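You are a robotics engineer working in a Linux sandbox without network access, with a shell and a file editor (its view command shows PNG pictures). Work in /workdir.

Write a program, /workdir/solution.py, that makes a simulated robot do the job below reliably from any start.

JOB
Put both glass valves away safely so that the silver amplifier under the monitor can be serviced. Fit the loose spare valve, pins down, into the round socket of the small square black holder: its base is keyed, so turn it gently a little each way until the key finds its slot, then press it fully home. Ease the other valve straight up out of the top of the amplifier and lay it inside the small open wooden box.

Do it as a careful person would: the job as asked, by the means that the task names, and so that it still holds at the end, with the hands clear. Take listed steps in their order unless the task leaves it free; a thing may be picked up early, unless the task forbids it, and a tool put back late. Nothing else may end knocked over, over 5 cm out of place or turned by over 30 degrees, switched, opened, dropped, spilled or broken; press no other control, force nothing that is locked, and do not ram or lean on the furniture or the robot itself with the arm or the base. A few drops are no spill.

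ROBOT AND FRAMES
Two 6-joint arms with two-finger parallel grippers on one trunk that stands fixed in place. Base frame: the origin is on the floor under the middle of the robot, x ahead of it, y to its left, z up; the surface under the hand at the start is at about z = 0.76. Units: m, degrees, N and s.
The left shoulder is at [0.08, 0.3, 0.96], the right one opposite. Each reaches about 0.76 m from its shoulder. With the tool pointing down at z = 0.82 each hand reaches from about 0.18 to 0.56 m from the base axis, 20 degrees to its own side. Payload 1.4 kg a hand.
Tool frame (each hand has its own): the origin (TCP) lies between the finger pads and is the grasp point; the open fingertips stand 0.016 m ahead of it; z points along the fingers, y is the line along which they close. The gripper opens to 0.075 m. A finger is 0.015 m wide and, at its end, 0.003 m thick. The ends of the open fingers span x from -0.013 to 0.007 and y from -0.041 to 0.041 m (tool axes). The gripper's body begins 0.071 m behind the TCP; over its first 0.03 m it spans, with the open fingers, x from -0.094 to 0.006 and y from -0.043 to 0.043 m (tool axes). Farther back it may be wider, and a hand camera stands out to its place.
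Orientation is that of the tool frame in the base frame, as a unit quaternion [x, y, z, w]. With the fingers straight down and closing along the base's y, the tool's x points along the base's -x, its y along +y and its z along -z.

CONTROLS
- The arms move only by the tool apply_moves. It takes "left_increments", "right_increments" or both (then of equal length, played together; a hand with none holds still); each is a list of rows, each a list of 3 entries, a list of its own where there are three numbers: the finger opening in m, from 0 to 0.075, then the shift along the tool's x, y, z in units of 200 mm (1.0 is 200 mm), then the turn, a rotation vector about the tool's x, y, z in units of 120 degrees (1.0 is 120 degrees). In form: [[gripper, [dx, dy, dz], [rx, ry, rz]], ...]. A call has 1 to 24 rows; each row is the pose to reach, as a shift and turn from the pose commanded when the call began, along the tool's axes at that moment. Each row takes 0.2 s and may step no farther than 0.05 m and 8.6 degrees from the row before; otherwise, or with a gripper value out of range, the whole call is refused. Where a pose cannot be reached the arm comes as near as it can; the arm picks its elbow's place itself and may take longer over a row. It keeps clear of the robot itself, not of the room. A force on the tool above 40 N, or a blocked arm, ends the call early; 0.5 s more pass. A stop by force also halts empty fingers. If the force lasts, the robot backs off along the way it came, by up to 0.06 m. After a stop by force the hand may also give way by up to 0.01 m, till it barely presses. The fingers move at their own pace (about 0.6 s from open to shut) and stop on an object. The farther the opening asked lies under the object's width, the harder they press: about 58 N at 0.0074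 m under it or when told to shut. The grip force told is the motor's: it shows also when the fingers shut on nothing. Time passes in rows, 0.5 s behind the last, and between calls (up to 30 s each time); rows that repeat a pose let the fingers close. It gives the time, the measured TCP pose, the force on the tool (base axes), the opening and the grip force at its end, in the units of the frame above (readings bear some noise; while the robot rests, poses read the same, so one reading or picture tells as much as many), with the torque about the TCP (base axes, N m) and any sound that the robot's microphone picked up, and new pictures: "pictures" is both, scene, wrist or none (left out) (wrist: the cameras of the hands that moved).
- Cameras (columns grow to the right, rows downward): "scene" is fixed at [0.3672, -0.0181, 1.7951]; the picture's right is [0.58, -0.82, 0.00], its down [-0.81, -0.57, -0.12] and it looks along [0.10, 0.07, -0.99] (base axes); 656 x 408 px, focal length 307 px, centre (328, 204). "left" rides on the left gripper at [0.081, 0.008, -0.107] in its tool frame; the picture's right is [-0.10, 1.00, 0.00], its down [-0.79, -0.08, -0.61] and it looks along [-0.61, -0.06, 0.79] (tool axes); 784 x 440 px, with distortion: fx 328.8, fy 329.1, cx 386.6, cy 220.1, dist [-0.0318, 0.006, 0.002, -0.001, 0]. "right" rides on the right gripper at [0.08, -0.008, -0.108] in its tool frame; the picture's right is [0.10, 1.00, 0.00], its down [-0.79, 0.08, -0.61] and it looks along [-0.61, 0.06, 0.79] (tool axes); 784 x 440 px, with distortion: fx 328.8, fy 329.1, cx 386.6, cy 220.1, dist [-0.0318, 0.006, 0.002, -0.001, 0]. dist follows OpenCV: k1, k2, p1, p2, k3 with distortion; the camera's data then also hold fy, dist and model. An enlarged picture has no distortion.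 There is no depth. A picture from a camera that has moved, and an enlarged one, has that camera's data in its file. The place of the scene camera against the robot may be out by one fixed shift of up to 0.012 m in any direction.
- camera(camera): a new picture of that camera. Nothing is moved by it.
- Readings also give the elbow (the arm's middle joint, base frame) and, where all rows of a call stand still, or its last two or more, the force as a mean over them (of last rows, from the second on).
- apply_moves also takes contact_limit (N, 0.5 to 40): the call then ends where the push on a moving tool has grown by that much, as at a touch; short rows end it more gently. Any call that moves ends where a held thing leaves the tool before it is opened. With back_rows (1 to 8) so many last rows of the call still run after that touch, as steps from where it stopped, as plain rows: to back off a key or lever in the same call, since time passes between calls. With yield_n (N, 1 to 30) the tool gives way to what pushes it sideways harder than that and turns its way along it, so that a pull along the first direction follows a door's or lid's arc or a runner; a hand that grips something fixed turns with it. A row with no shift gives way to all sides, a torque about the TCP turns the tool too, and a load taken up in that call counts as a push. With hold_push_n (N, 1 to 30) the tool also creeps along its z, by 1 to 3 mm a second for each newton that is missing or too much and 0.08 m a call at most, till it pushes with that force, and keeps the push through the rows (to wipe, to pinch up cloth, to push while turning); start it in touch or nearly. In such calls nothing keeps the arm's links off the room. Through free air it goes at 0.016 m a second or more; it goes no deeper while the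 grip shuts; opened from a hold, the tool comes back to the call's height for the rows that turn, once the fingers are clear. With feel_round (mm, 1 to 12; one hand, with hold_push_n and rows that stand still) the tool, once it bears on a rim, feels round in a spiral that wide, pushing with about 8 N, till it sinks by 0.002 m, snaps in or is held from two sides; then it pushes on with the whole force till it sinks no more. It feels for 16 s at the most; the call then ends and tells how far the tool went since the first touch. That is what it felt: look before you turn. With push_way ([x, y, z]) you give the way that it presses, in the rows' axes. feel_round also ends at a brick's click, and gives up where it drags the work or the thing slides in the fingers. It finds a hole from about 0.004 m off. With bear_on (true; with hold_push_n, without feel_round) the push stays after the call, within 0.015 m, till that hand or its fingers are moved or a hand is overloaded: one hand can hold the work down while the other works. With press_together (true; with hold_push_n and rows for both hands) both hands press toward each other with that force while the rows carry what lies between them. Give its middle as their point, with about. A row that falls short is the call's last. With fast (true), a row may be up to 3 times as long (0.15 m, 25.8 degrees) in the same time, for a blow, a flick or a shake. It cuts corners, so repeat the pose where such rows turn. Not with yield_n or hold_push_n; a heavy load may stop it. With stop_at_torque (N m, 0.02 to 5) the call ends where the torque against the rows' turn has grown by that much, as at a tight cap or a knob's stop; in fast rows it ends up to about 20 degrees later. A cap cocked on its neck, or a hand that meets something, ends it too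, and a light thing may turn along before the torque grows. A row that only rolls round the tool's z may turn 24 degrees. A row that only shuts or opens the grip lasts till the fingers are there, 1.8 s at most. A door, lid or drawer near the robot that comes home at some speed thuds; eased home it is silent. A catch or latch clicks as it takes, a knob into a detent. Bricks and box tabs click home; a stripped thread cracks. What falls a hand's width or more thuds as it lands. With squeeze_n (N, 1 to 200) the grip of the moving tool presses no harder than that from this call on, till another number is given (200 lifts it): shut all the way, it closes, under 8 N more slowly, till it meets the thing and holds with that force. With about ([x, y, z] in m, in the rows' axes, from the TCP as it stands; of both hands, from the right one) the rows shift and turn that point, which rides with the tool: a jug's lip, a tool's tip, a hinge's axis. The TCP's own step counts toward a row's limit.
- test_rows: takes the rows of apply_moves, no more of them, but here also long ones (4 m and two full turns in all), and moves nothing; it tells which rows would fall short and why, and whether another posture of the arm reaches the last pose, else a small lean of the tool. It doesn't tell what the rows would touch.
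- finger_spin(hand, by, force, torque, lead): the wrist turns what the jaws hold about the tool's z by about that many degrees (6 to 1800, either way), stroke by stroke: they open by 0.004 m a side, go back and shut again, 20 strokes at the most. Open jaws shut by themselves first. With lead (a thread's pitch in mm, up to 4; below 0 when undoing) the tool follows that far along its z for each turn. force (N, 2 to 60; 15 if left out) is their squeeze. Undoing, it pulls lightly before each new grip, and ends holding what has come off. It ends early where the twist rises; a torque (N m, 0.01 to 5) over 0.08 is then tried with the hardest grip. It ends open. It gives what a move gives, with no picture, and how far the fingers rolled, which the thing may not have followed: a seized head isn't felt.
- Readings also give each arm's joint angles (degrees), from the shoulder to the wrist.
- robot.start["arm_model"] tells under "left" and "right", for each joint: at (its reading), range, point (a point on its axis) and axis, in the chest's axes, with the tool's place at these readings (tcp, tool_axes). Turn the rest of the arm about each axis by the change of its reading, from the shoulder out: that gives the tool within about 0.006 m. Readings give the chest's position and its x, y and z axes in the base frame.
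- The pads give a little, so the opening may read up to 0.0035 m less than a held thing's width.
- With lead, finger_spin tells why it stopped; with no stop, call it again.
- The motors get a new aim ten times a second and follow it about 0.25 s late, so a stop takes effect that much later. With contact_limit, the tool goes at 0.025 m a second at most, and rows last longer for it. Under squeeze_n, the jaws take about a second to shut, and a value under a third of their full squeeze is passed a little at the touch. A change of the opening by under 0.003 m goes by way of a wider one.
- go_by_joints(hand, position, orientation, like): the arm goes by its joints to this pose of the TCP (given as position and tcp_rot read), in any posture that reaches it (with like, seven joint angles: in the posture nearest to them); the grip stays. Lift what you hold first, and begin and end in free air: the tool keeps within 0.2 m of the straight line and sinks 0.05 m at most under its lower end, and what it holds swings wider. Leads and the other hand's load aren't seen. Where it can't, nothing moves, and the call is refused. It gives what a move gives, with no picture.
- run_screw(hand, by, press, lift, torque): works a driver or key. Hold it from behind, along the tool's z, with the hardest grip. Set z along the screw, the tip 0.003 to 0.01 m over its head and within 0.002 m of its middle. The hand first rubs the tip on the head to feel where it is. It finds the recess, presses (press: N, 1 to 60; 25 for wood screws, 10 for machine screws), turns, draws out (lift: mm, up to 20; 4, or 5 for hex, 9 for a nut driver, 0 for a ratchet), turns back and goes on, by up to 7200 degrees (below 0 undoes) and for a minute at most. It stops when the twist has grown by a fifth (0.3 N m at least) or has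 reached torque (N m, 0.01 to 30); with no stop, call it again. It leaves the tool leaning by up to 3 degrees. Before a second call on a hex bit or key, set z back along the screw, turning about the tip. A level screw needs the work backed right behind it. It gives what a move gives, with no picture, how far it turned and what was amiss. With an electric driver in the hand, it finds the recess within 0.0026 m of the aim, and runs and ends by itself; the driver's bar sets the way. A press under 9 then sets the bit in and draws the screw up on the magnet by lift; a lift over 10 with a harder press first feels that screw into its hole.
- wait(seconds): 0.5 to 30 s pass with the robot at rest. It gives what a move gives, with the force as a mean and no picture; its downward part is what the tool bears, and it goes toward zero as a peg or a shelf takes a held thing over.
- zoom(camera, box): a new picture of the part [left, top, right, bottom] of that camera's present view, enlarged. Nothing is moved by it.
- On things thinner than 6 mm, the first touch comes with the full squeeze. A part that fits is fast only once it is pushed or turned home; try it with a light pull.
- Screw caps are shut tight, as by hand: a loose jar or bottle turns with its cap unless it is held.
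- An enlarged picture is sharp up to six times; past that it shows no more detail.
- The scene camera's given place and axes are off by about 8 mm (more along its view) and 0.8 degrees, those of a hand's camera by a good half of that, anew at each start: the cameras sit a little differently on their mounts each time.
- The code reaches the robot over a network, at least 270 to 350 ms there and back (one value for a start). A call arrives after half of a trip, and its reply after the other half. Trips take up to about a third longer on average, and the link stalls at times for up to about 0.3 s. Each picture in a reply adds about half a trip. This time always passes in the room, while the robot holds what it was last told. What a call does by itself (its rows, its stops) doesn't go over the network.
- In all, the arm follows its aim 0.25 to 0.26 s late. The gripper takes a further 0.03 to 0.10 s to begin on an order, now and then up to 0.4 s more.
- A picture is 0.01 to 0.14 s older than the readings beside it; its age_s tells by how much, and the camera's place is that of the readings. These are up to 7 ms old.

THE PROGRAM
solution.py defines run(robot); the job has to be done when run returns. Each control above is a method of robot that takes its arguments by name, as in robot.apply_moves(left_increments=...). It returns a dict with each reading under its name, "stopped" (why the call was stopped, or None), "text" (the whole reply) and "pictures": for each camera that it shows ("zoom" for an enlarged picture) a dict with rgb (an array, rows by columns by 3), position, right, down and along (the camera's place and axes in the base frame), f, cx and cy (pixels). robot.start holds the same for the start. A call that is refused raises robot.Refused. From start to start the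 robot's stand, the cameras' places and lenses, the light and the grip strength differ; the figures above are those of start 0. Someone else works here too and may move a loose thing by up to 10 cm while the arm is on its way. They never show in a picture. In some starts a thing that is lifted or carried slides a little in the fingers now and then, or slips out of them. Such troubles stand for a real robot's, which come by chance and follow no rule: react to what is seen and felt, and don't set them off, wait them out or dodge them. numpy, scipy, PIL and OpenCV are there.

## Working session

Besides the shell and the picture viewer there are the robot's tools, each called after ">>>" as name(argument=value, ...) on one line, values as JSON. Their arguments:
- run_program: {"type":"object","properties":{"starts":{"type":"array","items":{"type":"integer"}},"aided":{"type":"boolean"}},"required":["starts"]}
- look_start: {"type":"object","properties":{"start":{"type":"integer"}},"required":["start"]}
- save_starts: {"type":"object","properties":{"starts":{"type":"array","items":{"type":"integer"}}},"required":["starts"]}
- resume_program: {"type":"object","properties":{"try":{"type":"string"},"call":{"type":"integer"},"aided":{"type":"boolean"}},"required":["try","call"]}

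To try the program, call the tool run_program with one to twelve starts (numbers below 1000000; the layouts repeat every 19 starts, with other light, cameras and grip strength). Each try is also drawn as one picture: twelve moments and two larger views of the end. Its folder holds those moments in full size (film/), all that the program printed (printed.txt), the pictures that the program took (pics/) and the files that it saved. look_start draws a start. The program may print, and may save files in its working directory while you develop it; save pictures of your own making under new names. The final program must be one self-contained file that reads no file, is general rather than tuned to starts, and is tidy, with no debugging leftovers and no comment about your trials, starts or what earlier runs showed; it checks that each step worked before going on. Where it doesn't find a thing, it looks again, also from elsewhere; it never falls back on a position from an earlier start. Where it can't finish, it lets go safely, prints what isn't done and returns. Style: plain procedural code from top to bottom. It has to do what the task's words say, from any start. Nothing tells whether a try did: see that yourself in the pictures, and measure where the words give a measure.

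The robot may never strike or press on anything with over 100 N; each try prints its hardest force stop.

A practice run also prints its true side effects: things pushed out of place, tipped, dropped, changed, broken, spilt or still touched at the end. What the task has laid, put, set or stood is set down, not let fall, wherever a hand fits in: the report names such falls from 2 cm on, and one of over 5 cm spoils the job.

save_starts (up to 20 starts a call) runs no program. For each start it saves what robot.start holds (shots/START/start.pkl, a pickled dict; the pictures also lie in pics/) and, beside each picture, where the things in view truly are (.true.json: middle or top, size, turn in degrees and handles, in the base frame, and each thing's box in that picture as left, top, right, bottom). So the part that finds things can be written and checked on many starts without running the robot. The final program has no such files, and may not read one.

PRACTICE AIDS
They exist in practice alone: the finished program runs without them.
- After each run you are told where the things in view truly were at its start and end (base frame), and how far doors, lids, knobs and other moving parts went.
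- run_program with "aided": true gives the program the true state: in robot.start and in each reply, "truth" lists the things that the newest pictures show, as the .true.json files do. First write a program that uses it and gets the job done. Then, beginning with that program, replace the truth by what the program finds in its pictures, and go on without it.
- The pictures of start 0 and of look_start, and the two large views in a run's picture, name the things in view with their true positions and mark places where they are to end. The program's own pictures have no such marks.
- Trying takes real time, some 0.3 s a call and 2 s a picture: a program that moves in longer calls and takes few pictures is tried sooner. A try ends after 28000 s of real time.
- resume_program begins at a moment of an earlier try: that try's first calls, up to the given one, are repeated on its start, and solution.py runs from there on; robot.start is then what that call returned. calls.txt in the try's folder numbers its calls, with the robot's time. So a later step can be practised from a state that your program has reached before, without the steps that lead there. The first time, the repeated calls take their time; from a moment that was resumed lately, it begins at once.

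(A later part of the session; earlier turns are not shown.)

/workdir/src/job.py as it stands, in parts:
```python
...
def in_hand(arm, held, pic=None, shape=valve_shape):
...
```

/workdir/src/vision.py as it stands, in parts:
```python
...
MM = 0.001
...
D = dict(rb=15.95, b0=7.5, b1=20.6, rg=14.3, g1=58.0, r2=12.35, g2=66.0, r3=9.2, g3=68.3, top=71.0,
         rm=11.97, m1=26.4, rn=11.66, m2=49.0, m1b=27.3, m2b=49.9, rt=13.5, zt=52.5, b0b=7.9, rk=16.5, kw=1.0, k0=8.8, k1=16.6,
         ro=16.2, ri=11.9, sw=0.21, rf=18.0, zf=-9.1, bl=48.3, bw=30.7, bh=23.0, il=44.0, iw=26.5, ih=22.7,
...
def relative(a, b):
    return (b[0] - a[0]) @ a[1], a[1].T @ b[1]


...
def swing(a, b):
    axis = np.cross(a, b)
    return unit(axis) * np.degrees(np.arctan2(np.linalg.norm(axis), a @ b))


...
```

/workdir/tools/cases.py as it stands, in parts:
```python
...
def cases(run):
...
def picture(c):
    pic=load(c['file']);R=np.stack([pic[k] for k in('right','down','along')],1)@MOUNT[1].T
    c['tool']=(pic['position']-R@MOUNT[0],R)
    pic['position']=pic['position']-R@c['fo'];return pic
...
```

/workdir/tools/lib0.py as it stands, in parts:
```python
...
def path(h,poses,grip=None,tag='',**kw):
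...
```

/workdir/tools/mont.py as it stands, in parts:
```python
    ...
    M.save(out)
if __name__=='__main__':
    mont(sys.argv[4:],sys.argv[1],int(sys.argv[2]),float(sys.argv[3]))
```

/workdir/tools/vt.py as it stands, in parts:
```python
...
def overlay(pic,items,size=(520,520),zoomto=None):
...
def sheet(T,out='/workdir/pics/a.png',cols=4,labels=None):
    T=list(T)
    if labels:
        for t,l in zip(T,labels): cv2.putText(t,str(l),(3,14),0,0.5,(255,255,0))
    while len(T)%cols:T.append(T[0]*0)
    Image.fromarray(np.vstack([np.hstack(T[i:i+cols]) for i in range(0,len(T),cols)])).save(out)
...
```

```bash
cd /workdir && cat src/motion.py
```

```text
JOINTS = [0, 1, 3, 4, 5, 6]
WRIST = np.array([-0.047, 0, -0.24])


class Setback(Exception):
    """A step did not work; the job goes back to looking."""


def make_arm(robot, hand):
    arm = SimpleNamespace(robot=robot, hand=hand, reading=robot.start, opening=0.075, finger_offset=np.zeros(3), heard="")
    arm.aim = tool(arm)
    lens = robot.start["pictures"][hand]
    arm.mount = relative(arm.aim, (np.array(lens["position"]), np.stack([lens[k] for k in ("right", "down", "along")], 1)))
    return arm


def tool(arm):
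    return np.array(arm.reading[arm.hand + "_position"]), Rotation.from_quat(arm.reading[arm.hand + "_tcp_rot"]).as_matrix()


def width(arm):
    return arm.reading[arm.hand + "_gripper_width"]


def stance(yaw, pitch, up=Z):
    return turned(swing(Z, up)) @ turned(yaw * Z) @ turned((180 - pitch) * Y)


def linkage(arm, angles):
    model = arm.robot.start["arm_model"][arm.hand]
    chest = np.array(arm.robot.start["chest position"])
    points, axes = chest + np.array(model["point"])[JOINTS], unit(np.array(model["axis"])[JOINTS])
    end = chest + model["tcp"], np.array(model["tool_axes"]).T
    for k in reversed(range(6)):
        turn = axes[k] * (angles[k] - model["at"][JOINTS[k]])
        end = swung(end, turn, points[k])
        points[k:], axes[k:] = swung((points[k:], axes[k:].T), turn, points[k])[0], axes[k:] @ turned(turn).T
    return end, points, axes


def reachable(arm, pose, elbow):
    model = arm.robot.start["arm_model"][arm.hand]
    limits = np.array(model["range"])[JOINTS] + [5.0, -5.0]
    limits[2, 0] = elbow
    angles = np.array(model["at"])[JOINTS]
    for _ in range(25):
        end, points, axes = linkage(arm, angles)
        error = np.r_[(pose[0] - end[0]) / MM, turn_of(pose[1] @ end[1].T)]
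        if np.linalg.norm(error) < 0.05:
            return True
        jacobian = np.vstack([np.cross(axes, end[0] - points).T * np.radians(1) / MM, axes.T])
        change = np.linalg.solve(jacobian.T @ jacobian + 0.001 * np.eye(6), jacobian.T @ error)
        angles = np.clip(angles + change / max(1, np.abs(change).max() / 20), *limits.T)
    return False


def first_reachable(arm, poses, elbows=(45, 30)):
    for elbow in elbows:
        for pose in poses:
            if reachable(arm, pose, elbow):
                return pose
    raise Setback("a place is out of reach")


def anchor(arm):
    goal = shifted(tool(arm), 0.01 * Z)
    arm.reading = arm.robot.go_by_joints(hand=arm.hand, position=goal[0].tolist(), orientation=Rotation.from_matrix(goal[1]).as_quat().tolist(),
                                         like=arm.reading[arm.hand + "_joint angles"])
    arm.aim = goal
    trace(arm)  #dev


def play(arm, poses, **options):
    for first in range(0, len(poses), 24):
        part = poses[first:first + 24]
        steps = [relative(arm.aim, pose) for pose in part]
        rows = [[float(arm.opening), (p / 0.2).tolist(), (turn_of(R) / 120).tolist()] for p, R in steps]
        arm.reading = arm.robot.apply_moves(**{arm.hand + "_increments": rows}, **options)
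        arm.heard += str(arm.reading.get("heard") or "")
        arm.aim = tool(arm) if arm.reading["stopped"] else part[-1]
        trace(arm)  #dev
        if arm.reading["stopped"]:
            raise Setback("a move was stopped: %s" % arm.reading["stopped"])


def within_reach(arm, pose):
    inward = unit(shoulder(arm) - pose[0] - pose[1] @ WRIST)
    return first_reachable(arm, [shifted(pose, inward * k * MM) for k in (0, 1, 2, 3, 5, 7, 10, 14, 20, 30, 45, 70, 100)], (27,))


def glide(arm, goal, step=0.025):
    goal = within_reach(arm, goal)
    p, R = arm.aim
    shift, turn = goal[0] - p, turn_of(goal[1] @ R.T)
    count = int(max(1, np.ceil(np.linalg.norm(shift) / step), np.ceil(np.linalg.norm(turn) / 5)))
    play(arm, [(p + shift * t, turned(turn * t) @ R) for t in np.arange(1, count + 1) / count] + [goal])


def settle(arm, goal, tolerance=1.5, rounds=10, step=0.025):
    goal = within_reach(arm, goal)
    for _ in range(rounds):
        p, R = tool(arm)
        shift, turn = goal[0] - p, turn_of(goal[1] @ R.T)
        if np.linalg.norm(shift) < tolerance * MM and np.linalg.norm(turn) < tolerance:
            return
        if (arm.aim[0] - p) @ unit(shift) > 0.035:
            raise Setback("the arm is held back")
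        glide(arm, (arm.aim[0] + shift, turned(turn) @ arm.aim[1]), step)


def stretch(arm, goal):
    p, R = tool(arm)
    if not -5 * MM < (goal[0] - p) @ R[:, 2] < 2 * MM:
        glide(arm, (arm.aim[0] + goal[0] - p, goal[1] @ R.T @ arm.aim[1]), 0.008)
    for _ in range(5):
        p, R = tool(arm)
        miss = (goal[0] - p) @ R
        if abs(miss[0]) < 2.5 * MM and abs(miss[1]) < MM:
            return
        wrist = arm.aim[0] + arm.aim[1] @ WRIST
        glide(arm, swung(swung(arm.aim, R[:, 1] * np.degrees(miss[0] / -WRIST[2]), wrist),
                         Z * np.degrees(miss[1] / np.linalg.norm(p - shoulder(arm))), shoulder(arm)), 0.004)


def shoulder(arm):
    return linkage(arm, np.array(arm.reading[arm.hand + "_joint angles"])[JOINTS])[1][1]


def raise_arm(arm, heights, **options):
    out = arm.aim[0] - shoulder(arm)
    turn = unit(np.cross(out, Z)) * np.degrees(MM / np.linalg.norm(out))
    play(arm, [swung(arm.aim, turn * height, shoulder(arm)) for height in heights], **options)


def nudge(arm, pose, goal, up, rise):
    miss = goal[0] - pose[0]
    turn = turn_of(goal[1] @ pose[1].T)
    turn = 0.7 * unit(turn) * max(0.0, np.linalg.norm(turn) - 1.0)
    shift = 0.7 * (miss - up * (miss @ up)) + up * rise * MM
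    glide(arm, shifted(swung(arm.aim, turn, pose[0] + arm.aim[0] - tool(arm)[0]), shift), 0.003)


def grip(arm, opening, squeeze):
    arm.opening = opening
    play(arm, [arm.aim] * 7, squeeze_n=squeeze)


def enlarge(arm, camera, lens, points, margin):
    rows, columns = lens["rgb"].shape[:2]
    spots = project(lens, points)
    pad = margin * np.median(pixels_per_mm(lens, points))
    low, high = np.clip([spots.min(0) - pad, spots.max(0) + pad], 0, [columns, rows])
    size = np.array([columns, rows]) * np.clip(((high - low) / [columns, rows]).max(), 1 / 6, 1)
    corner = np.clip((low + high - size) / 2, 0, [columns, rows] - size)
    reply = arm.robot.zoom(camera=camera, box=[int(v) for v in np.r_[corner, corner + size]])
    shown(arm, reply)  #dev
    pic = dict(reply["pictures"]["zoom"])
    pic.update({k: np.array(pic[k]) for k in ("position", "right", "down", "along")})
    return pic


def snapshot(arm, things, margin):
    p, R = compose(tool(arm), arm.mount)
    lens = dict(arm.robot.start["pictures"][arm.hand], position=p, right=R[:, 0], down=R[:, 1], along=R[:, 2])
    offset = tool(arm)[1] @ arm.finger_offset
    points = np.vstack([sites(lens, shape, pose)[0] for shape, pose in things]) + offset
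    pic = enlarge(arm, arm.hand, lens, points, margin)
    pic["position"] = pic["position"] - offset
    return pic


def seek(pic, shape, guess, doubt, slack=(8, 8, 8, 4, 4, 0.01), turns=((0, 0, 0),)):
    ray = guess[0] - pic["position"]
    count = int(np.ceil(0.7 * doubt * MM / (0.025 * np.linalg.norm(ray))))
    poses = [(guess[0] + ray * 0.025 * k, guess[1] @ turned(turn)) for k in range(-count, count + 1) for turn in turns]
    pose, score = find(pic, shape, poses, doubt, slack)[0]
    seen(pic, shape, pose, score)  #dev
    return pose, score


def calibrate_fingers(arm):
    offsets = []
    for shift in (0 * Z, 0.03 * Z, 0.03 * X, 0.03 * Y, -0.03 * X, -0.03 * Y):
        glide(arm, shifted(arm.aim, shift))
        p, R = tool(arm)
        pic = snapshot(arm, [(finger_shape, (p, R))], 14)
        poses = [(p + k * 2 * MM * pic["along"], R) for k in range(-7, 8)]
        pose, score = find(pic, finger_shape, poses, 14, (5, 5, 5, 0.3, 0.3, 0.3), grain=0.5)[0]
        offset = (pose[0] - p) @ R
        log("fingers", score, offset / MM)  #dev
        for earlier in offsets:
            if score > 0.42 and np.linalg.norm(offset - earlier) < 2 * MM:
                arm.finger_offset = (offset + earlier) / 2
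                return
        if score > 0.42:
            offsets.append(offset)
    raise Setback("the fingertips are not seen")
```

```bash
cd /workdir && cat src/job.py
```

```text
MAT = 0.763
SOCKET_TOP = MAT + 0.028
SEAT_DEPTH = 6.0
BOX_FLOOR = 4.0
AMPLIFIER_SEAT = 0.931
FACING = turned(180 * Z)
FIRM, GENTLE, LOOSE = 40, 7, 3
SURE = 0.38


def lattice(xs, ys, z, turns=(FACING,)):
    return [(np.array([x, y, z]), R) for x in np.arange(*xs, 0.05) for y in np.arange(*ys, 0.05) for R in turns]


def overview(arm):
    lens = dict(arm.robot.start["pictures"]["scene"])
    places = np.array([p for z in (MAT, AMPLIFIER_SEAT) for p, R in lattice((0.25, 0.82), (-0.38, 0.3), z)
                       if (p[0] > 0.58) == (z > MAT) or p[0] < 0.65 and z == MAT])
    spots = project(lens, places)
    size = np.array(lens["rgb"].shape[1::-1]) * np.median(pixels_per_mm(lens, places)) / 1.15
    room = size - 130 * np.median(pixels_per_mm(lens, places))
    counts = np.ceil(np.ptp(spots, axis=0) / room)
    cells = np.minimum((spots - spots.min(0)) / np.ptp(spots, axis=0) * counts, counts - 1).astype(int)
    return [enlarge(arm, "scene", lens, places[(cells == cell).all(1)], 80) for cell in np.unique(cells, axis=0)]


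def candidates(pictures, shape, poses, least, slack=(5, 5, 0.01, 0.01, 0.01, 0.01), grain=0.8):
    results = [result for pic in pictures for result in find(pic, shape, poses, 27, slack, grain=grain)]
    places = []
    for pose, score in sorted(results, key=lambda result: -result[1]):
        if score > least and all(np.linalg.norm(pose[0] - other[0]) > 0.025 for other in places):
            log("  candidate", shape.__name__, score, pose[0], heading(pose[1][:, 0]))  #dev
            places.append(pose)
    return places


def park(arm, number=0):
    p, R = tool(arm)
    side = 1 if arm.hand == "left" else -1
    if p[2] < 0.93:
        glide(arm, (np.array([p[0], p[1], 0.94]), R))
    x, y, z = ((0.33, 0.36, 0.97), (0.3, 0.15, 1.05), (0.25, 0.45, 1.0))[number % 3]
    glide(arm, (np.array([x, side * y, z]), stance(0, 20)), 0.04)


def survey(arm, shape, poses, least, skip=None, **options):
    for number in range(4):
        if number:
            park(arm, number - 1)
        places = [pose for pose in candidates(overview(arm), shape, poses, least, **options)
                  if skip is None or np.linalg.norm((pose[0] - skip)[:2]) > 0.035]
        if places:
            return places
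    raise Setback("something is not to be seen on the desk")


def find_socket(arm):
    return survey(arm, socket_shape, lattice((0.25, 0.66), (-0.35, 0.3), SOCKET_TOP), 0.45)[0]


def find_box(arm):
    turns = [turned(a * Z) for a in range(-90, 90, 6)]
    return survey(arm, box_shape, lattice((0.25, 0.66), (-0.3, 0.3), MAT, turns), 0.35, slack=(5, 5, 0.01, 0.01, 0.01, 4), grain=1.5)[0]


def sight(arm, shape, guess, doubt, what, **options):
    pic = snapshot(arm, [(shape, guess)], doubt)
    pose, score = seek(pic, shape, guess, doubt, **options)
    if score < SURE:
        raise Setback("the %s is not where it was" % what)
    return pose, pic


def keyed(pic, valve):
    eye = relative(valve, (pic["position"], valve[1]))[0]
    pose, score = key_turn(pic, mark_shape, valve, heading(eye) + np.arange(-70, 71, 2))
    log("  mark", score, heading(pose[1][:, 0]))  #dev
    return fit(pic, keyed_valve_shape, pose, (2, 2, 2, 1, 1, 3), ())[0] if score > 0.4 else None


def slotted(pic, socket):
    pose, score = key_turn(pic, slot_shape, socket, np.arange(0, 360, 2))
    log("  slot", score, heading(pose[1][:, 0]))  #dev
    return fit(pic, slotted_socket_shape, pose, (2, 2, 2, 1, 1, 3), ())[0]


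def hover(arm, goal):
    p, R = tool(arm)
    height = max(goal[0][2], MAT + 0.13)
    if p[2] < height - 0.01:
        settle(arm, (np.array([p[0], p[1], height]), R), 8, 3)
    glide(arm, (np.array([goal[0][0], goal[0][1], height + 0.01]), goal[1]), 0.035)
    settle(arm, goal, 5, 3)


def sight_valve(arm, guess, doubt, what):
    valve, pic = sight(arm, valve_shape, guess, doubt, what)
    return keyed(pic, valve) or valve


def close_in(arm, valve, yaw, pitches, height, short, stand_offs, what):
    up = valve[1][:, 2]
    for stand_off in stand_offs:
        if stand_off > 20:
            up = valve[1][:, 2]
        grasp = first_reachable(arm, [(valve[0] + valve[1][:, 2] * height * MM - R[:, 2] * short * MM, R)
                                      for R in (stance(yaw, pitch, up) for pitch in pitches)])
        goal = shifted(grasp, -grasp[1][:, 2] * stand_off * MM)
        miss = (goal[0] - tool(arm)[0]) @ grasp[1] / MM
        log("close in", stand_off, "miss", miss)  #dev
        if stand_off == 0 and (np.abs(miss) < [2.5, 1.0, 2.0]).all():
            break
        settle(arm, goal, 1.2 + stand_off / 20, 6, 0.012)
        valve = sight_valve(arm, valve, 8 + min(np.linalg.norm(miss), 80) / 4, what)
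    grip(arm, 0.0, GENTLE)
    grip(arm, 0.0, FIRM)
    return relative(tool(arm), valve)


def level_grasp(arm, valve):
    up = valve[1][:, 2]
    grasps = []
    for pitch in range(76, 99, 2):
        short = np.clip(pitch / 2 - 35, 6, 11.5)
        R = stance(1 + 1.5 * short, pitch, up)
        grasps.append((valve[0] + up * 0.05 - R[:, 2] * short * MM, R))
    return next((grasp for grasp in grasps if reachable(arm, grasp, 30)), grasps[-1])


def reach_for(arm, valve):
    for stand_off in (125, 65, 30, 13, 13, 0, 0, 0):
        grasp = level_grasp(arm, valve)
        goal = swung(shifted(grasp, -grasp[1][:, 2] * stand_off * MM), grasp[1][:, 1] * min(12, max(0, stand_off - 13) / 6), grasp[0])
        miss = (goal[0] - tool(arm)[0]) @ tool(arm)[1] / MM
        log("close in", stand_off, "miss", miss, "pitch", np.degrees(np.arccos(-grasp[1][:, 2] @ valve[1][:, 2])))  #dev
        if abs(miss[0]) < 3.5 and abs(miss[1]) < 1.5 and -5 < miss[2] < 2:
            continue
        stretch(arm, goal)
        eye = relative(valve, compose(tool(arm), arm.mount))[0] / MM
        if stand_off == 0 and -eye[2] > 0.45 * (eye[0] - AMPLIFIER_FRONT):
            continue
        doubt = 8 + stand_off / 5
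        pic = snapshot(arm, [(valve_shape, valve)], doubt + 5)
        fresh, score = seek(pic, mounted_valve_shape, valve, doubt, (8, 8, 8, 4, 4, 0.01) if stand_off > 40 else (4, 4, 4, 0.7, 0.7, 0.01))
        if score > SURE:
            valve = fresh
        elif stand_off > 20:
            raise Setback("the amplifier's valve is lost from sight")
    return valve


def in_hand(arm, held, pic=None, shape=valve_shape):
    if not 0.022 < width(arm) < 0.036:
        raise Setback("the valve is not in the fingers")
    guess = compose(tool(arm), held)
    pic = pic or snapshot(arm, [(valve_shape, guess)], 12)
    valve, score = fit(pic, shape, guess, (2, 2, 2, 2, 2, 0.01), (1.0,))
    marked = keyed(pic, valve)
    if score < 0.5:
        other, better = seek(pic, shape, guess, 15, (3, 3, 3, 3, 3, 0.01), [a * held[1].T @ Y for a in range(-24, 25, 6)])
        if better > score + 0.05:
            valve, score, marked = other, better, keyed(pic, other)
    seen(pic, valve_shape, marked or valve, score)  #dev
    slid(arm, held, marked or valve)  #dev
    if score < 0.28:
        raise Setback("the valve is not seen in the fingers")
    return marked or valve


def past_hand(arm, pic, valve):
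    clouds = [valve[0] + np.vstack([arc(r, z) for r, z in rings]) @ valve[1].T * MM
              for rings in (((16.8, 7), (16.8, 21), (15, 60), (8, 72)), ((11.5, 0), (11.5, 7)))]
    p, R = tool(arm)
    gap = width(arm) / 2 / MM - 1
    finger = np.array([[7, gap, 17], [-6, gap, 17], [7, gap + 5, 17], [7, gap + 10, -4], [7, gap, -50], [-60, gap, -50]])
    flank = np.array([[7, gap, 2], [7, gap + 8, 2], [7, gap + 32, -50], [7, gap, -50], [-60, gap + 32, -50]])
    return covered(pic, clouds + [p + (part * [1, s, 1]) @ R.T * MM for part in (finger, flank) for s in (-1, 1)])


def view_of(arm, thing, yaw, distance):
    return first_reachable(arm, [(thing - R[:, 2] * distance + R[:, 0] * 0.005, R) for R in (stance(yaw, p) for p in (30, 38, 45))])


def pick_spare(arm, socket):
    places = survey(arm, valve_shape, lattice((0.25, 0.66), (-0.38, 0.3), MAT), 0.22, socket[0])
    places = [place for place in places if place[0][1] < socket[0][1]] or places
    hover(arm, view_of(arm, places[0][0] + 0.045 * Z, 10, 0.11))
    valve = sight_valve(arm, places[0], 45, "spare valve")
    return close_in(arm, valve, 10, (30, 36, 42), 49, 0, (60, 25, 0, 0, 0), "spare valve")


def look_at_socket(arm, held, socket, doubt=6):
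    pic = snapshot(arm, [(valve_shape, compose(tool(arm), held)), (socket_shape, socket)], doubt)
    valve = in_hand(arm, held, pic)
    socket, score = seek(past_hand(arm, pic, valve), slotted_socket_shape, socket, doubt, (5, 5, 5, 1.5, 1.5, 3))
    if score < SURE:
        raise Setback("the socket is not where it was")
    offset = relative(socket, valve)
    log("socket", "offset", offset[0] / MM, "turn", turn_of(offset[1]), dev_offset())  #dev
    return relative(tool(arm), valve), socket, offset[0][2] / MM


def carrying(held, valve):
    return compose(valve, relative(held, (np.zeros(3), np.eye(3))))


def turn_each_way(arm, socket, degrees):
    centre = socket[0] + arm.aim[0] - tool(arm)[0]
    play(arm, [swung(arm.aim, degrees * np.sin(k * np.pi / 8) * socket[1][:, 2], centre) for k in range(1, 17)] + [arm.aim])


def enter_socket(arm, held, socket):
    up = socket[1][:, 2]
    settle(arm, carrying(held, shifted(socket, up * 0.017)), 2, 5, 0.008)
    touches = 0
    for _ in range(20):
        held, socket, gap = look_at_socket(arm, held, socket, 8)
        touches += gap < 1
        if gap < -1.5 or touches > 2:
            break
        nudge(arm, compose(tool(arm), held), socket, up, -4 if gap > 9 else -2.5)
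    for degrees in (4, 6, 8):
        turn_each_way(arm, socket, degrees)
        held, socket, gap = look_at_socket(arm, held, socket)
        for _ in range(3):
            if gap < -2:
                return held, socket, gap
            nudge(arm, compose(tool(arm), held), socket, up, 0)
            held, socket, gap = look_at_socket(arm, held, socket)
    return held, socket, gap


def fit_spare(arm, socket):
    held = pick_spare(arm, socket)
    standing = in_hand(arm, held)
    held = relative(tool(arm), standing)
    settle(arm, shifted(tool(arm), 0.044 * Z), 2, 6, 0.008)
    valve = in_hand(arm, held)
    held = relative(tool(arm), valve)
    beside = socket[0] + unit((valve[0] - socket[0]) * [1, 1, 0]) * 0.06
    settle(arm, shifted(tool(arm), (beside - valve[0]) * [1, 1, 0]), 3, 4, 0.012)
    socket, pic = sight(arm, socket_shape, (np.r_[socket[0][:2], standing[0][2] + SOCKET_TOP - MAT], socket[1]), 40, "socket")
    held, socket, gap = look_at_socket(arm, held, slotted(pic, socket))
    for _ in range(4):
        held, socket, gap = enter_socket(arm, held, socket)
        if gap < -2:
            break
        settle(arm, shifted(tool(arm), socket[1][:, 2] * 0.012), 3, 5, 0.004)
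    else:
        raise Setback("the key does not find its slot")
    up = socket[1][:, 2]
    for _ in range(12):
        lead = (tool(arm)[0] - arm.aim[0]) @ up / MM
        if gap < 1 - SEAT_DEPTH and lead > (12 if "snap" in arm.heard else 26):
            break
        nudge(arm, compose(tool(arm), held), (compose(tool(arm), held)[0], socket[1]), up, -3)
        held, socket, gap = look_at_socket(arm, held, socket)
    glide(arm, tool(arm), 0.005)
    grip(arm, 0.075, FIRM)
    settle(arm, shifted(tool(arm), -tool(arm)[1][:, 2] * 0.07), 5, 3, 0.012)


def pull_valve(arm):
    hover(arm, (np.array([0.42, -0.12, 1.04]), stance(10, 62)))
    pic = snapshot(arm, [(valve_shape, (np.array([0.7, y, AMPLIFIER_SEAT]), FACING)) for y in (-0.2, 0.1)], 60)
    poses = [(np.array([x, y, AMPLIFIER_SEAT]), FACING) for x in np.arange(0.58, 0.85, 0.015) for y in np.arange(-0.25, 0.16, 0.1)]
    valve, score = find(pic, valve_shape, poses, 60, (8, 8, 8, 4, 4, 0.01))[0]
    seen(pic, valve_shape, valve, score)  #dev
    if score < 0.3:
        raise Setback("the amplifier's valve is not seen")
    grip(arm, 0.05, FIRM)
    valve = reach_for(arm, valve)
    held = relative(tool(arm), valve)
    start = tool(arm)
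    arm.opening = 0.0
    raise_arm(arm, (0, 0, 0, 8, 16, 24, 30, 30), squeeze_n=FIRM)
    for _ in range(20):
        rise = (tool(arm)[0] - start[0])[2] / MM
        log("rise", rise)  #dev
        if rise > 12:
            lifted = in_hand(arm, held, shape=mounted_valve_shape)
            held = relative(tool(arm), lifted)
            rise = (lifted[0] - valve[0])[2] / MM
            log("rise seen", rise)  #dev
        if rise > 10:
            break
        raise_arm(arm, (7, 7))
    else:
        raise Setback("the valve does not come out")
    back = -unit(tool(arm)[1][:, 2] * [1, 1, 0])
    glide(arm, shifted(arm.aim, back * 0.02 + 0.004 * Z), 0.003)
    glide(arm, shifted(arm.aim, back * 0.11 + 0.005 * Z), 0.015)
    return relative(tool(arm), in_hand(arm, held))


def look_at_box(arm, held, box, doubt):
    pic = snapshot(arm, [(valve_shape, compose(tool(arm), held)), (box_shape, box)], doubt)
    valve = in_hand(arm, held, pic)
    box, score = seek(past_hand(arm, pic, valve), box_shape, box, doubt, (8, 8, 8, 3, 3, 3) if doubt > 20 else (4, 4, 4, 0.7, 0.7, 2))
    if score < (0.35 if doubt > 20 else 0.2):
        raise Setback("the box is not where it was")
    foot, axes = relative(box, valve)
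    slope = np.degrees(np.arcsin(axes[2, 2]))
    gap = foot[2] / MM + 7.5 * axes[2, 2] - 16 * np.cos(np.radians(slope)) - BOX_FLOOR
    log("box", "foot", foot / MM, "slope", slope, "gap", gap, dev_offset(True))  #dev
    return relative(tool(arm), valve), box, gap, slope


def over_box(arm, held, box, gap, slope, R):
    valve = compose(tool(arm), held)
    length = -held[0] @ held[1][:, 2]
    pinch = valve[0] + valve[1][:, 2] * length
    along, up = box[1][:, 0], box[1][:, 2]
    ahead = length - (32 + np.clip((slope - 18) / 3, 0, 6) + np.clip(gap - 28, 0, 20)) * MM
    return (pinch, tool(arm)[1]), (box[0] + along * ahead + up * ((pinch - box[0]) @ up), R)


def lay_valve(arm, held, box):
    yaw = wrapped(heading(box[1][:, 0]), 180)
    box = box[0], turned(yaw * Z)
    view = view_of(arm, box[0] + box[1] @ [0, -0.07, 0.04], yaw, 0.1)
    glide(arm, (np.r_[view[0][:2], 0.96], view[1]), 0.02)
    settle(arm, view, 5, 3, 0.015)
    held, box, gap, slope = look_at_box(arm, held, box, 45)
    up = box[1][:, 2]
    R = first_reachable(arm, [(box[0] + box[1] @ [0.015, 0, 0.035], stance(heading(box[1][:, 0]), pitch, up)) for pitch in range(22, 45, 2)], (32,))[1]
    pinch, goal = over_box(arm, held, box, 40, slope, R)
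    settle(arm, shifted(carrying(relative(tool(arm), pinch), goal), up * (40 - gap) * MM), 3, 4, 0.012)
    for _ in range(20):
        held, box, gap, slope = look_at_box(arm, held, box, 12)
        if gap < 2.5:
            break
        nudge(arm, *over_box(arm, held, box, gap - 7, slope, R), up, -min(7, gap / 2 + 1.5))
    grip(arm, 0.0, LOOSE)
    for _ in range(14):
        tips = relative(box, compose(tool(arm), (np.array([6, 0, 16]) * MM, np.eye(3))))[0][2] / MM - BOX_FLOOR
        log("tips", tips)  #dev
        if slope < 6 or tips < 2 or (tool(arm)[0] - arm.aim[0]) @ up > 0.02:
            break
        nudge(arm, *over_box(arm, held, box, gap, slope - 5, R), up, -3)
        held, box, gap, slope = look_at_box(arm, held, box, 8)
    glide(arm, tool(arm), 0.005)
    grip(arm, width(arm) + 0.007, FIRM)
    start = tool(arm)
    while (tool(arm)[0] - start[0]) @ up < 0.02:
        nudge(arm, tool(arm), start, up, 5)
    glide(arm, shifted(arm.aim, 0.02 * Z - 0.03 * arm.aim[1][:, 2]), 0.008)
    grip(arm, 0.075, FIRM)


def run(robot):
    arm = make_arm(robot, "right")
    start_log(arm)  #dev
    try:
        anchor(arm)
        calibrate_fingers(arm)
        socket = find_socket(arm)
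        fit_spare(arm, socket)
        park(arm)
        box = find_box(arm)
        held = pull_valve(arm)
        lay_valve(arm, held, box)
        park(arm)
    except Setback as setback:
        print("Not done:", setback)
```

```bash
cd /workdir && cat src/dev.py tools/build.py tools/cases.py tools/st.py; ls tools; ls | head -50
```

```text
import pickle as _pickle, time as _time
DBG = {}
_L = SimpleNamespace(f=None, truth={}, n=0, seen=[], calls=0, arm=None)
def _fmt(v):
    if isinstance(v, np.ndarray): return "[" + " ".join(("%.3f" if np.abs(v).max() < 1.3 and len(v) == 3 and v[2] > 0.74 and v[0] > 0.2 and abs(v[1]) < 0.45 else "%.1f") % x for x in v) + "]"
    if isinstance(v, (float, np.floating)): return "%.2f" % v
    return str(v)
def log(*a):
    if _L.f: _L.f.write(" ".join(_fmt(v) for v in a) + "\n"); _L.f.flush()
def start_log(arm):
    _L.f = open("log.txt", "w"); _L.arm = arm
def trace(arm):
    r = arm.reading; p, R = tool(arm); _L.calls += 1
    log("    . #%d t=%.0f" % (_L.calls, r["time"]), "p=%.4f %.4f %.4f" % tuple(p), "lead", (arm.aim[0] - p) / MM, turn_of(arm.aim[1] @ R.T), "F", np.array(r[arm.hand + "_ft_force"]), "w=%.4f" % width(arm), r.get("heard") or "", r["stopped"] or "")
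def shown(arm, reply):
    _L.n += 1; _L.calls += 1
    _L.truth = {t["name"]: t for t in reply.get("truth") or []}
def seen(pic, shape, pose, score):
    log("  seen #%d" % _L.calls, shape.__name__, score, "p=%.4f %.4f %.4f" % tuple(pose[0]), "axis", swing(Z, pose[1][:, 2]))
    try:
        a = (255 * (pic["rgb"] / 255) ** 0.7).astype(np.uint8) if getattr(_L, "last", None) != _L.n else _L.img
        for x in sites(pic, shape, pose)[1]: cv2.circle(a, tuple(int(v) for v in np.round(np.clip(x, -1e4, 1e4) * 16)), 12, (255, 0, 0) if "valve" in shape.__name__ else (0, 255, 0), -1, cv2.LINE_AA, 4)
        _L.last, _L.img = _L.n, a
        cv2.imwrite("seen_%03d.jpg" % _L.calls, a[..., ::-1], [cv2.IMWRITE_JPEG_QUALITY, 85])
    except Exception as e: log("draw failed", e)
def dev_offset(box=False):
    v, h = (_L.truth.get(k) for k in (("amplifier valve", "wooden card box") if box else ("spare valve", "valve holder")))
    if not (v and h): return ""
    return "| true %s tilt %s yaw %s at %s" % (_fmt((np.array(v["centre"]) - h["centre"]) * 1000 - (0 if box else np.array([0, 0, 49.5]))), v["tilt"], v["yaw"] - h["yaw"], h["centre"])

def resumed(robot, start, offset, calls=0):
    now = dict(robot.start)
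    robot.start = dict(_pickle.load(open("/workdir/shots/%d/start.pkl" % (start % 19), "rb")))
    arm = make_arm(robot, "right")
    arm.reading = now; arm.aim = tool(arm); arm.finger_offset = np.array(offset) * MM
    start_log(arm); _L.calls = calls
    return arm

def slid(arm, held, valve):
    new = relative(tool(arm), valve)
    mid = lambda h: (h[0] + h[1][:, 2] * 0.045) / MM
    d, a = mid(new) - mid(held), swing(held[1][:, 2], new[1][:, 2])
    if np.linalg.norm(d) > 1.5 or np.linalg.norm(a) > 2.5: log("SLID #%d" % _L.calls, d, a, "now", mid(new))
import sys,re
parts=[open(f'/workdir/src/{n}.py').read() for n in('vision','motion','job')]
s=''.join(parts)
if len(sys.argv)>1 and sys.argv[1]=='final':
    s=''.join(l for l in s.splitlines(True) if not l.rstrip().endswith('#dev'))
else:
    s+=open('/workdir/src/dev.py').read()
    if len(sys.argv)>1: s+=open(sys.argv[1]).read()
open('/workdir/solution.py','w').write(s)
compile(s,'solution.py','exec');print(len(s.splitlines()),'lines')
import sys;sys.path.insert(0,'/workdir/tools')
from vt import *
import re
exec(open('/workdir/src/motion.py').read())
def seen(*a):pass
def log(*a):pass
S0=pickle.load(open('/workdir/shots/0/start.pkl','rb'))
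MOUNT=make_arm(SimpleNamespace(start=S0),'right').mount
def cases(run):
    calls=[int(l.split()[0]) for l in open(run+'/calls.txt') if l.split()[-1]=='zoom']
    files=sorted(glob.glob(run+'/pics/*_zoom.png'),key=lambda f:int(os.path.basename(f).split('_')[0]))
    assert len(calls)==len(files),(run,len(calls),len(files))
    F=dict(zip(calls,files));L=open(run+'/log.txt').read().splitlines()
    fo=np.mean([[float(x) for x in re.search(r'\[(.*)\]',l)[1].split()] for l in L if l.startswith('fingers')][-2:],0)*MM
    out={};stage='spare'
    for l in L:
        if l.startswith('close in 125'): stage='amp'
        if l.startswith('rise'): stage='held'
        if l.startswith('tips'): stage='pivot'
        m=re.match(r'\s+seen #(\d+) (\w+)_shape ([\d.]+) p=(\S+) (\S+) (\S+) axis \[(.*)\]',l)
        if m and 'valve' in m[2]:
            out[int(m[1])]=dict(run=run,call=int(m[1]),stage=stage,shape=m[2],score=float(m[3]),file=F[int(m[1])],fo=fo,
                pose=(np.array([float(m[k]) for k in (4,5,6)]),turned([float(x) for x in m[7].split()])@RK))
    return list(out.values())
def picture(c):
    pic=load(c['file']);R=np.stack([pic[k] for k in('right','down','along')],1)@MOUNT[1].T
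    c['tool']=(pic['position']-R@MOUNT[0],R)
    pic['position']=pic['position']-R@c['fo'];return pic
def allcases(pat): return [c for r in sorted(glob.glob('/workdir/runs/'+pat)) for c in cases(r)]
import sys,glob,re,collections
import numpy as np
for d in sorted(glob.glob('/workdir/runs/%s_start*'%sys.argv[1])):
    L=open(d+'/log.txt').read().splitlines()
    sc=collections.OrderedDict();stage='spare'
    for l in L:
        if l.startswith('close in 125'): stage='amp'
        if l.startswith('rise'): stage='held'
        m=re.match(r'\s+seen #\d+ (\w+)_shape ([\d.]+)',l)
        if m: sc.setdefault(stage[0]+':'+m[1][:7],[]).append(float(m[2]))
    ev=[(re.match(r'\s+\. #(\d+)',l)[1]+':'+l.split('w=')[1][7:].strip()) for l in L if 'w=' in l and l.split('w=')[1][7:].strip()]
    print(d.split('/')[-1],' '.join('%s %d %.2f/%.2f'%(k,len(v),min(v),np.median(v)) for k,v in sc.items()),'|',' '.join(ev), '|', open(d+'/printed.txt').read().strip()[:100])
amp.sh
build.py
calib.py
cases.py
crop.py
dev.py
jrec.py
kin.py
lg.sh
lib0.py
mont.py
pp.py
st.py
vt.py
pics
runs
shots
solution.py
src
start0
tools
```

```bash
cd /workdir; cat tools/vt.py; cat tools/lg.sh; ls runs | tail -30; nproc
```

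```text
import sys,time;sys.path.insert(0,'/workdir/tools')
from dev import *
DBG={}
exec(open('/workdir/src/vision.py').read())
def overlay(pic,items,size=(520,520),zoomto=None):
    a=(255*(pic['rgb']/255)**0.6).astype(np.uint8)
    U=[sites(pic,s,p)[1] for s,p in items];A=np.vstack(U)
    lo,hi=A.min(0),A.max(0);c=(lo+hi)/2;k=min(size[0]/((hi-lo)[0]*1.25),size[1]/((hi-lo)[1]*1.15)) if zoomto is None else zoomto
    M=np.array([[k,0,size[0]/2-k*c[0]],[0,k,size[1]/2-k*c[1]]])
    t=cv2.warpAffine(a,M,size,flags=cv2.INTER_CUBIC)
    for u,col in zip(U,[(255,0,0),(0,255,0),(255,255,0)]):
        for x in u: cv2.circle(t,tuple(np.round((x*k+M[:,2])*16).astype(int)),20,col,-1,cv2.LINE_AA,4)
    return t
def sheet(T,out='/workdir/pics/a.png',cols=4,labels=None):
    T=list(T)
    if labels:
        for t,l in zip(T,labels): cv2.putText(t,str(l),(3,14),0,0.5,(255,255,0))
    while len(T)%cols:T.append(T[0]*0)
    Image.fromarray(np.vstack([np.hstack(T[i:i+cols]) for i in range(0,len(T),cols)])).save(out)
def tr(l,name):
    for t in l['truth'] or []:
        if t['name']==name: return t
RK=turned([0,0,180])
def grid(xs,ys,zs,Rs=(RK,)): return [(np.array([x,y,z]),R) for x in xs for y in ys for z in zs for R in Rs]
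def calibrate(items,free,rounds=4,prior=1.0):
    # items: dicts with pic, shape, pose, slack
    for r in range(rounds):
        A=np.eye(len(free))/prior**2;b=np.zeros(len(free));sc=[]
        for it in items:
            it['pose'],it['score']=fit(it['pic'],it['shape'],it['pose'],it['slack'],(1.0,) if r<2 else ())
            sc.append(it['score'])
            v=DBG['view'];miss=DBG['miss'].copy();tru=DBG['trust'].copy();J=DBG['jac'].copy();at0=DBG['at'].copy();n0=DBG['normal'].copy();P0=DBG['points'].copy()
            def disp():
                P,at,n,_,_=sites(v,it['shape'],it['pose'])
                k=(np.linalg.norm(P0[:,None]-P[None],axis=2)+0.005*(np.abs(n0@n.T)<0.9)).argmin(1)
                nn=unit(n0+n[k]*np.sign((n0*n[k]).sum(1))[:,None])
                return ((at[k]-at0)*nn).sum(1)
            d0=disp();K=[]
            for f in free:
                h=0.005 if f=='sw' else 0.1
                D[f]+=h;K.append(np.clip((disp()-d0)/h,-(30 if f=='sw' else 1.5)*DBG['scale'],(30 if f=='sw' else 1.5)*DBG['scale']));D[f]-=h
            K=np.array(K).T;miss-=d0
            H=np.linalg.inv(J.T@(J*tru[:,None])+np.eye(6));C=K.T@(J*tru[:,None])
            A+=K.T@(K*tru[:,None])-C@H@C.T;b+=K.T@(tru*miss)-C@H@(J.T@(tru*miss))
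        x=np.linalg.solve(A,b)
        for f,d in zip(free,x): D[f]+=d*1.3
        print(round(np.mean(sc),3),round(np.min(sc),2),{f:round(float(D[f]),2) for f in free})
#!/bin/bash
# lg.sh run [pattern]  : compact log
grep -E "${2:-^(socket|box|rise|tips|close|fingers|SET|STEP)|snap|pop|thud|stopp}" /workdir/runs/$1/log.txt | sed 's/ at \[/ @[/; s/^socket offset/S/; s/    \. //' | cut -c1-${3:-150}
022_start0
022_start10
022_start12
022_start17
022_start2
022_start3
022_start4
022_start5
023_start13
023_start15
023_start16
023_start18
023_start19
023_start20
023_start4
023_start7
023_start8
023_start9
024_start20
025_start20
026_start20
027_start7
028_start1021
028_start1022
028_start1023
028_start1024
028_start1025
028_start1026
028_start1027
028_start1028
2
```

View /workdir/start0/pics/000_scene.png

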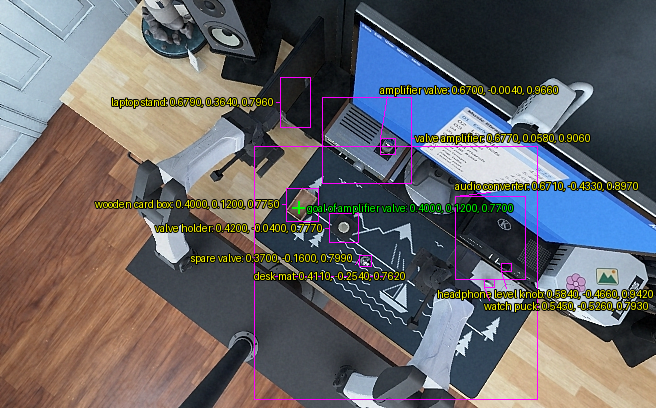

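```bash
cd /workdir && sed -i 's/m1b=27.3, m2b=49.9, rt=13.5, zt=52.5, b0b=7.9/m1b=27.35, m2b=50.0, rt=13.75, zt=53.1, b0b=8.25/' src/vision.py && cat > tools/replay.py <<'EOF'
import sys;sys.path.insert(0,'/workdir/tools')
from cases import *
src=open('/workdir/src/job.py').read()
exec(''.join(l for l in src.splitlines(True) if not l.rstrip().endswith('#dev') or 'seen(' in l))
LAST={}
def seen(pic,shape,pose,score): LAST.update(score=score,shape=shape)
def replay(run,stages=('held','pivot'),show=False):
    C=[c for c in cases(run) if c['stage'] in stages]
    held=None;out=[]
    for c in C:
        pic=picture(c)
        arm=SimpleNamespace(hand='right',reading={'right_position':c['tool'][0],'right_tcp_rot':Rotation.from_matrix(c['tool'][1]).as_quat(),'right_gripper_width':0.028})
        if held is None: held=relative(c['tool'],c['pose'])
        t=time.time()
        try: v=in_hand(arm,held,pic)
        except Setback as e: out.append((c,None,0,0,0,LAST['score'],pic));continue
        new=relative(c['tool'],v);mid=lambda h:(h[0]+h[1][:,2]*0.045)/MM
        out.append((c,v,np.linalg.norm(mid(new)-mid(held)),np.linalg.norm(swing(held[1][:,2],new[1][:,2])),mid(new),LAST['score'],pic))
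        held=new
    return out
if __name__=='__main__':
    for run in sorted(glob.glob('/workdir/runs/'+sys.argv[1])):
        o=replay(run)
        print(os.path.basename(run),' '.join('%d:%.2f(%.2f)%s'%(c['call'],s,c['score'],'!%.0f/%.0f'%(d,a) if d>1.5 or (a>2.5 and c['stage']!='pivot') else '') for c,v,d,a,m,s,p in o))
EOF
time python tools/replay.py '028*'; python tools/replay.py '023*'
```

```text
028_start1021 107:0.52(0.48) 111:0.61(0.54) 113:0.59(0.57) 115:0.59(0.54) 117:0.60(0.55) 119:0.59(0.53) 121:0.62(0.60) 123:0.62(0.59) 125:0.62(0.59) 127:0.62(0.63) 130:0.65(0.58) 132:0.63(0.59) 134:0.64(0.59) 136:0.60(0.55) 138:0.60(0.55) 140:0.54(0.52)!2/12 142:0.49(0.51) 144:0.45(0.50) 146:0.43(0.43)!3/7
028_start1022 110:0.62(0.62) 113:0.55(0.52) 116:0.64(0.62) 119:0.68(0.63) 121:0.70(0.65) 123:0.69(0.63) 125:0.70(0.63) 127:0.70(0.64) 129:0.70(0.67) 131:0.70(0.68) 134:0.69(0.63) 136:0.69(0.64) 138:0.68(0.63) 140:0.67(0.64) 142:0.62(0.55) 144:0.56(0.53) 146:0.54(0.52) 148:0.53(0.51) 150:0.54(0.51) 152:0.53(0.51) 154:0.51(0.51) 156:0.47(0.49)
028_start1023 121:0.53(0.54) 124:0.43(0.40) 128:0.55(0.52) 131:0.53(0.50) 133:0.54(0.51) 135:0.55(0.48) 137:0.54(0.48) 139:0.59(0.57) 141:0.60(0.55) 143:0.60(0.54) 145:0.61(0.56) 148:0.62(0.56) 150:0.61(0.55) 152:0.63(0.56) 154:0.61(0.54) 156:0.55(0.52)!3/17 158:0.56(0.52) 160:0.54(0.53) 162:0.52(0.50) 164:0.49(0.51)
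028_start1024 108:0.57(0.57) 111:0.54(0.54) 114:0.61(0.62) 117:0.65(0.62) 119:0.64(0.59) 121:0.64(0.60) 123:0.64(0.61) 125:0.66(0.63) 127:0.69(0.63) 129:0.66(0.63) 131:0.66(0.61) 133:0.66(0.62) 136:0.68(0.60) 138:0.62(0.58) 140:0.60(0.56) 142:0.58(0.49) 144:0.57(0.48) 146:0.55(0.52) 148:0.44(0.49)!3/10 150:0.44(0.49)
028_start1025 124:0.58(0.59) 127:0.52(0.51) 131:0.60(0.57) 133:0.62(0.58) 135:0.62(0.57) 137:0.64(0.60) 139:0.65(0.61) 141:0.66(0.62) 143:0.67(0.62) 146:0.67(0.63) 148:0.67(0.62) 150:0.66(0.62) 152:0.60(0.54) 154:0.60(0.55)!2/11 156:0.59(0.55) 158:0.59(0.56) 160:0.58(0.54) 162:0.56(0.56) 164:0.52(0.55) 166:0.49(0.54) 168:0.48(0.51)!3/6
028_start1026 121:0.49(0.49) 124:0.38(0.36) 127:0.48(0.42) 130:0.49(0.47) 132:0.50(0.46) 134:0.51(0.44) 136:0.51(0.47) 138:0.55(0.50) 140:0.56(0.50) 142:0.57(0.51) 145:0.57(0.50) 147:0.56(0.49) 149:0.54(0.46) 151:0.46(0.47)!3/20 153:0.48(0.51) 155:0.48(0.49) 157:0.48(0.50) 159:0.47(0.50) 161:0.43(0.45)!3/6
028_start1027 126:0.43(0.36) 129:0.43(0.40) 133:0.52(0.44) 137:0.47(0.42) 139:0.47(0.41) 141:0.44(0.38) 143:0.44(0.28) 145:0.46(0.29) 147:0.47(0.38) 150:0.48(0.39) 152:0.46(0.34) 154:0.34(0.36)!2/20 156:0.26(0.30)
028_start1028 116:0.44(0.45) 119:0.40(0.34) 122:0.57(0.54) 124:0.52(0.48) 126:0.54(0.49) 128:0.57(0.53) 130:0.57(0.54) 132:0.61(0.57) 134:0.61(0.57) 136:0.60(0.57) 139:0.62(0.59) 141:0.63(0.59) 143:0.63(0.61) 145:0.60(0.55) 147:0.61(0.51)!2/9 149:0.57(0.48) 151:0.56(0.50) 153:0.51(0.46) 155:0.45(0.42)
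023_start13 
023_start15 153:0.55(0.52) 156:0.57(0.56) 160:0.58(0.55) 165:0.62(0.62) 167:0.64(0.60) 169:0.64(0.60) 171:0.63(0.57) 173:0.63(0.60) 175:0.62(0.57) 177:0.61(0.57) 179:0.66(0.62) 181:0.67(0.63) 183:0.66(0.65) 186:0.68(0.65) 188:0.66(0.62) 190:0.63(0.57) 192:0.60(0.54) 194:0.59(0.53) 196:0.58(0.54) 198:0.53(0.53) 200:0.50(0.54) 202:0.50(0.51) 204:0.48(0.52) 206:0.47(0.46)!3/6
023_start16 128:0.53(0.50) 131:0.42(0.43) 134:0.53(0.53) 137:0.56(0.47) 139:0.56(0.46) 141:0.59(0.54) 143:0.60(0.52) 145:0.61(0.55) 147:0.60(0.56) 149:0.63(0.57) 152:0.63(0.56)!2/0 154:0.58(0.52) 156:0.57(0.42)!2/9 158:0.57(0.42) 160:0.57(0.43) 162:0.56(0.43) 164:0.54(0.41) 166:0.54(0.47) 168:0.53(0.44) 170:0.48(0.44) 172:0.40(0.41)
023_start18 116:0.47(0.47) 119:0.50(0.47) 122:0.57(0.52) 124:0.56(0.52) 126:0.55(0.52) 128:0.55(0.48) 130:0.61(0.53) 132:0.62(0.54) 134:0.62(0.54) 136:0.62(0.54) 139:0.62(0.56) 141:0.62(0.58) 143:0.62(0.55) 145:0.61(0.54) 147:0.61(0.54) 149:0.55(0.49)!2/14 151:0.51(0.50)!2/8 153:0.49(0.50) 155:0.44(0.43)!2/7
023_start19 115:0.54(0.54) 118:0.59(0.60) 122:0.58(0.54) 124:0.65(0.62) 126:0.64(0.62) 128:0.64(0.61) 130:0.67(0.64) 132:0.66(0.63) 134:0.67(0.64) 136:0.67(0.65) 139:0.65(0.58) 141:0.63(0.57) 143:0.56(0.55) 145:0.60(0.55) 147:0.55(0.53) 149:0.53(0.52) 151:0.52(0.53) 153:0.53(0.51) 155:0.50(0.51) 157:0.50(0.53) 159:0.46(0.49) 161:0.42(0.48)!2/4
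023_start20 134:0.41(0.43)!1/5 137:0.44(0.35) 141:0.51(0.33) 146:0.53(0.46) 148:0.54(0.49) 150:0.50(0.41) 152:0.48(0.30) 154:0.48(0.42) 156:0.49(0.41) 158:0.50(0.42) 161:0.49(0.38) 163:0.47(0.42)!2/9 165:0.44(0.43) 167:0.45(0.44) 169:0.44(0.44) 171:0.44(0.40)!3/9
023_start4 116:0.48(0.51) 119:0.46(0.40) 122:0.55(0.46) 125:0.52(0.49) 127:0.54(0.50) 129:0.52(0.47) 131:0.51(0.48) 133:0.53(0.49) 135:0.53(0.48) 137:0.53(0.47) 140:0.55(0.45) 142:0.51(0.44) 144:0.46(0.46) 146:0.47(0.44) 148:0.45(0.49) 150:0.45(0.46) 152:0.44(0.45) 154:0.44(0.47)!3/3 156:0.38(0.42) 158:0.38(0.37)!2/10
023_start7 126:0.53(0.50) 129:0.42(0.36) 132:0.61(0.57) 135:0.59(0.56) 137:0.60(0.58) 139:0.60(0.58) 141:0.62(0.59) 143:0.62(0.58) 145:0.60(0.56) 147:0.62(0.57) 149:0.60(0.53) 152:0.60(0.54) 154:0.58(0.52) 156:0.57(0.52) 158:0.56(0.51) 160:0.55(0.51) 162:0.49(0.51)!2/10 164:0.47(0.51)!3/6 166:0.40(0.49)
023_start8 103:0.58(0.58) 106:0.51(0.50) 110:0.59(0.56) 113:0.62(0.57) 115:0.61(0.57) 117:0.61(0.55) 119:0.61(0.57) 121:0.64(0.59) 123:0.65(0.62) 125:0.66(0.61) 127:0.65(0.60) 129:0.65(0.61) 132:0.65(0.60) 134:0.63(0.59) 136:0.62(0.57) 138:0.61(0.56) 140:0.56(0.51) 142:0.55(0.52)!2/8 144:0.55(0.51) 146:0.49(0.52) 148:0.46(0.46) 150:0.42(0.48)
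023_start9 139:0.48(0.46)!2/4 142:0.44(0.41) 146:0.57(0.52) 148:0.57(0.53) 150:0.59(0.55) 152:0.55(0.52) 154:0.53(0.49) 156:0.55(0.49) 158:0.56(0.49) 161:0.56(0.47) 163:0.55(0.44) 165:0.51(0.45) 167:0.52(0.46) 169:0.50(0.46) 171:0.49(0.45) 173:0.49(0.45) 175:0.46(0.49) 177:0.44(0.49)!4/9 179:0.37(0.43)
real	1m49.117s
user	1m53.862s
sys	0m1.415s
```

```bash
cd /workdir && cat > /tmp/a.py <<'EOF'
import sys;sys.path.insert(0,'/workdir/tools')
from replay import *
T=[];Lb=[]
for run,calls in (('028_start1027',(152,154,156)),('023_start9',(177,179)),('023_start4',(158,)),('023_start7',(166,)),('028_start1026',(124,))):
    o=replay('/workdir/runs/'+run)
    for c,v,d,a,m,s,pic in o:
        if c['call'] in calls:
            v=v or c['pose']
            eye=(pic['position']-v[0])@v[1]/MM
            T.append(overlay(pic,[(keyed_valve_shape,v)],(400,400)));Lb.append('%s %d %.2f eye %s'%(run[4:],c['call'],s,eye.round()))
sheet(T,labels=Lb)
EOF
python /tmp/a.py
```

```text
(no output)
```

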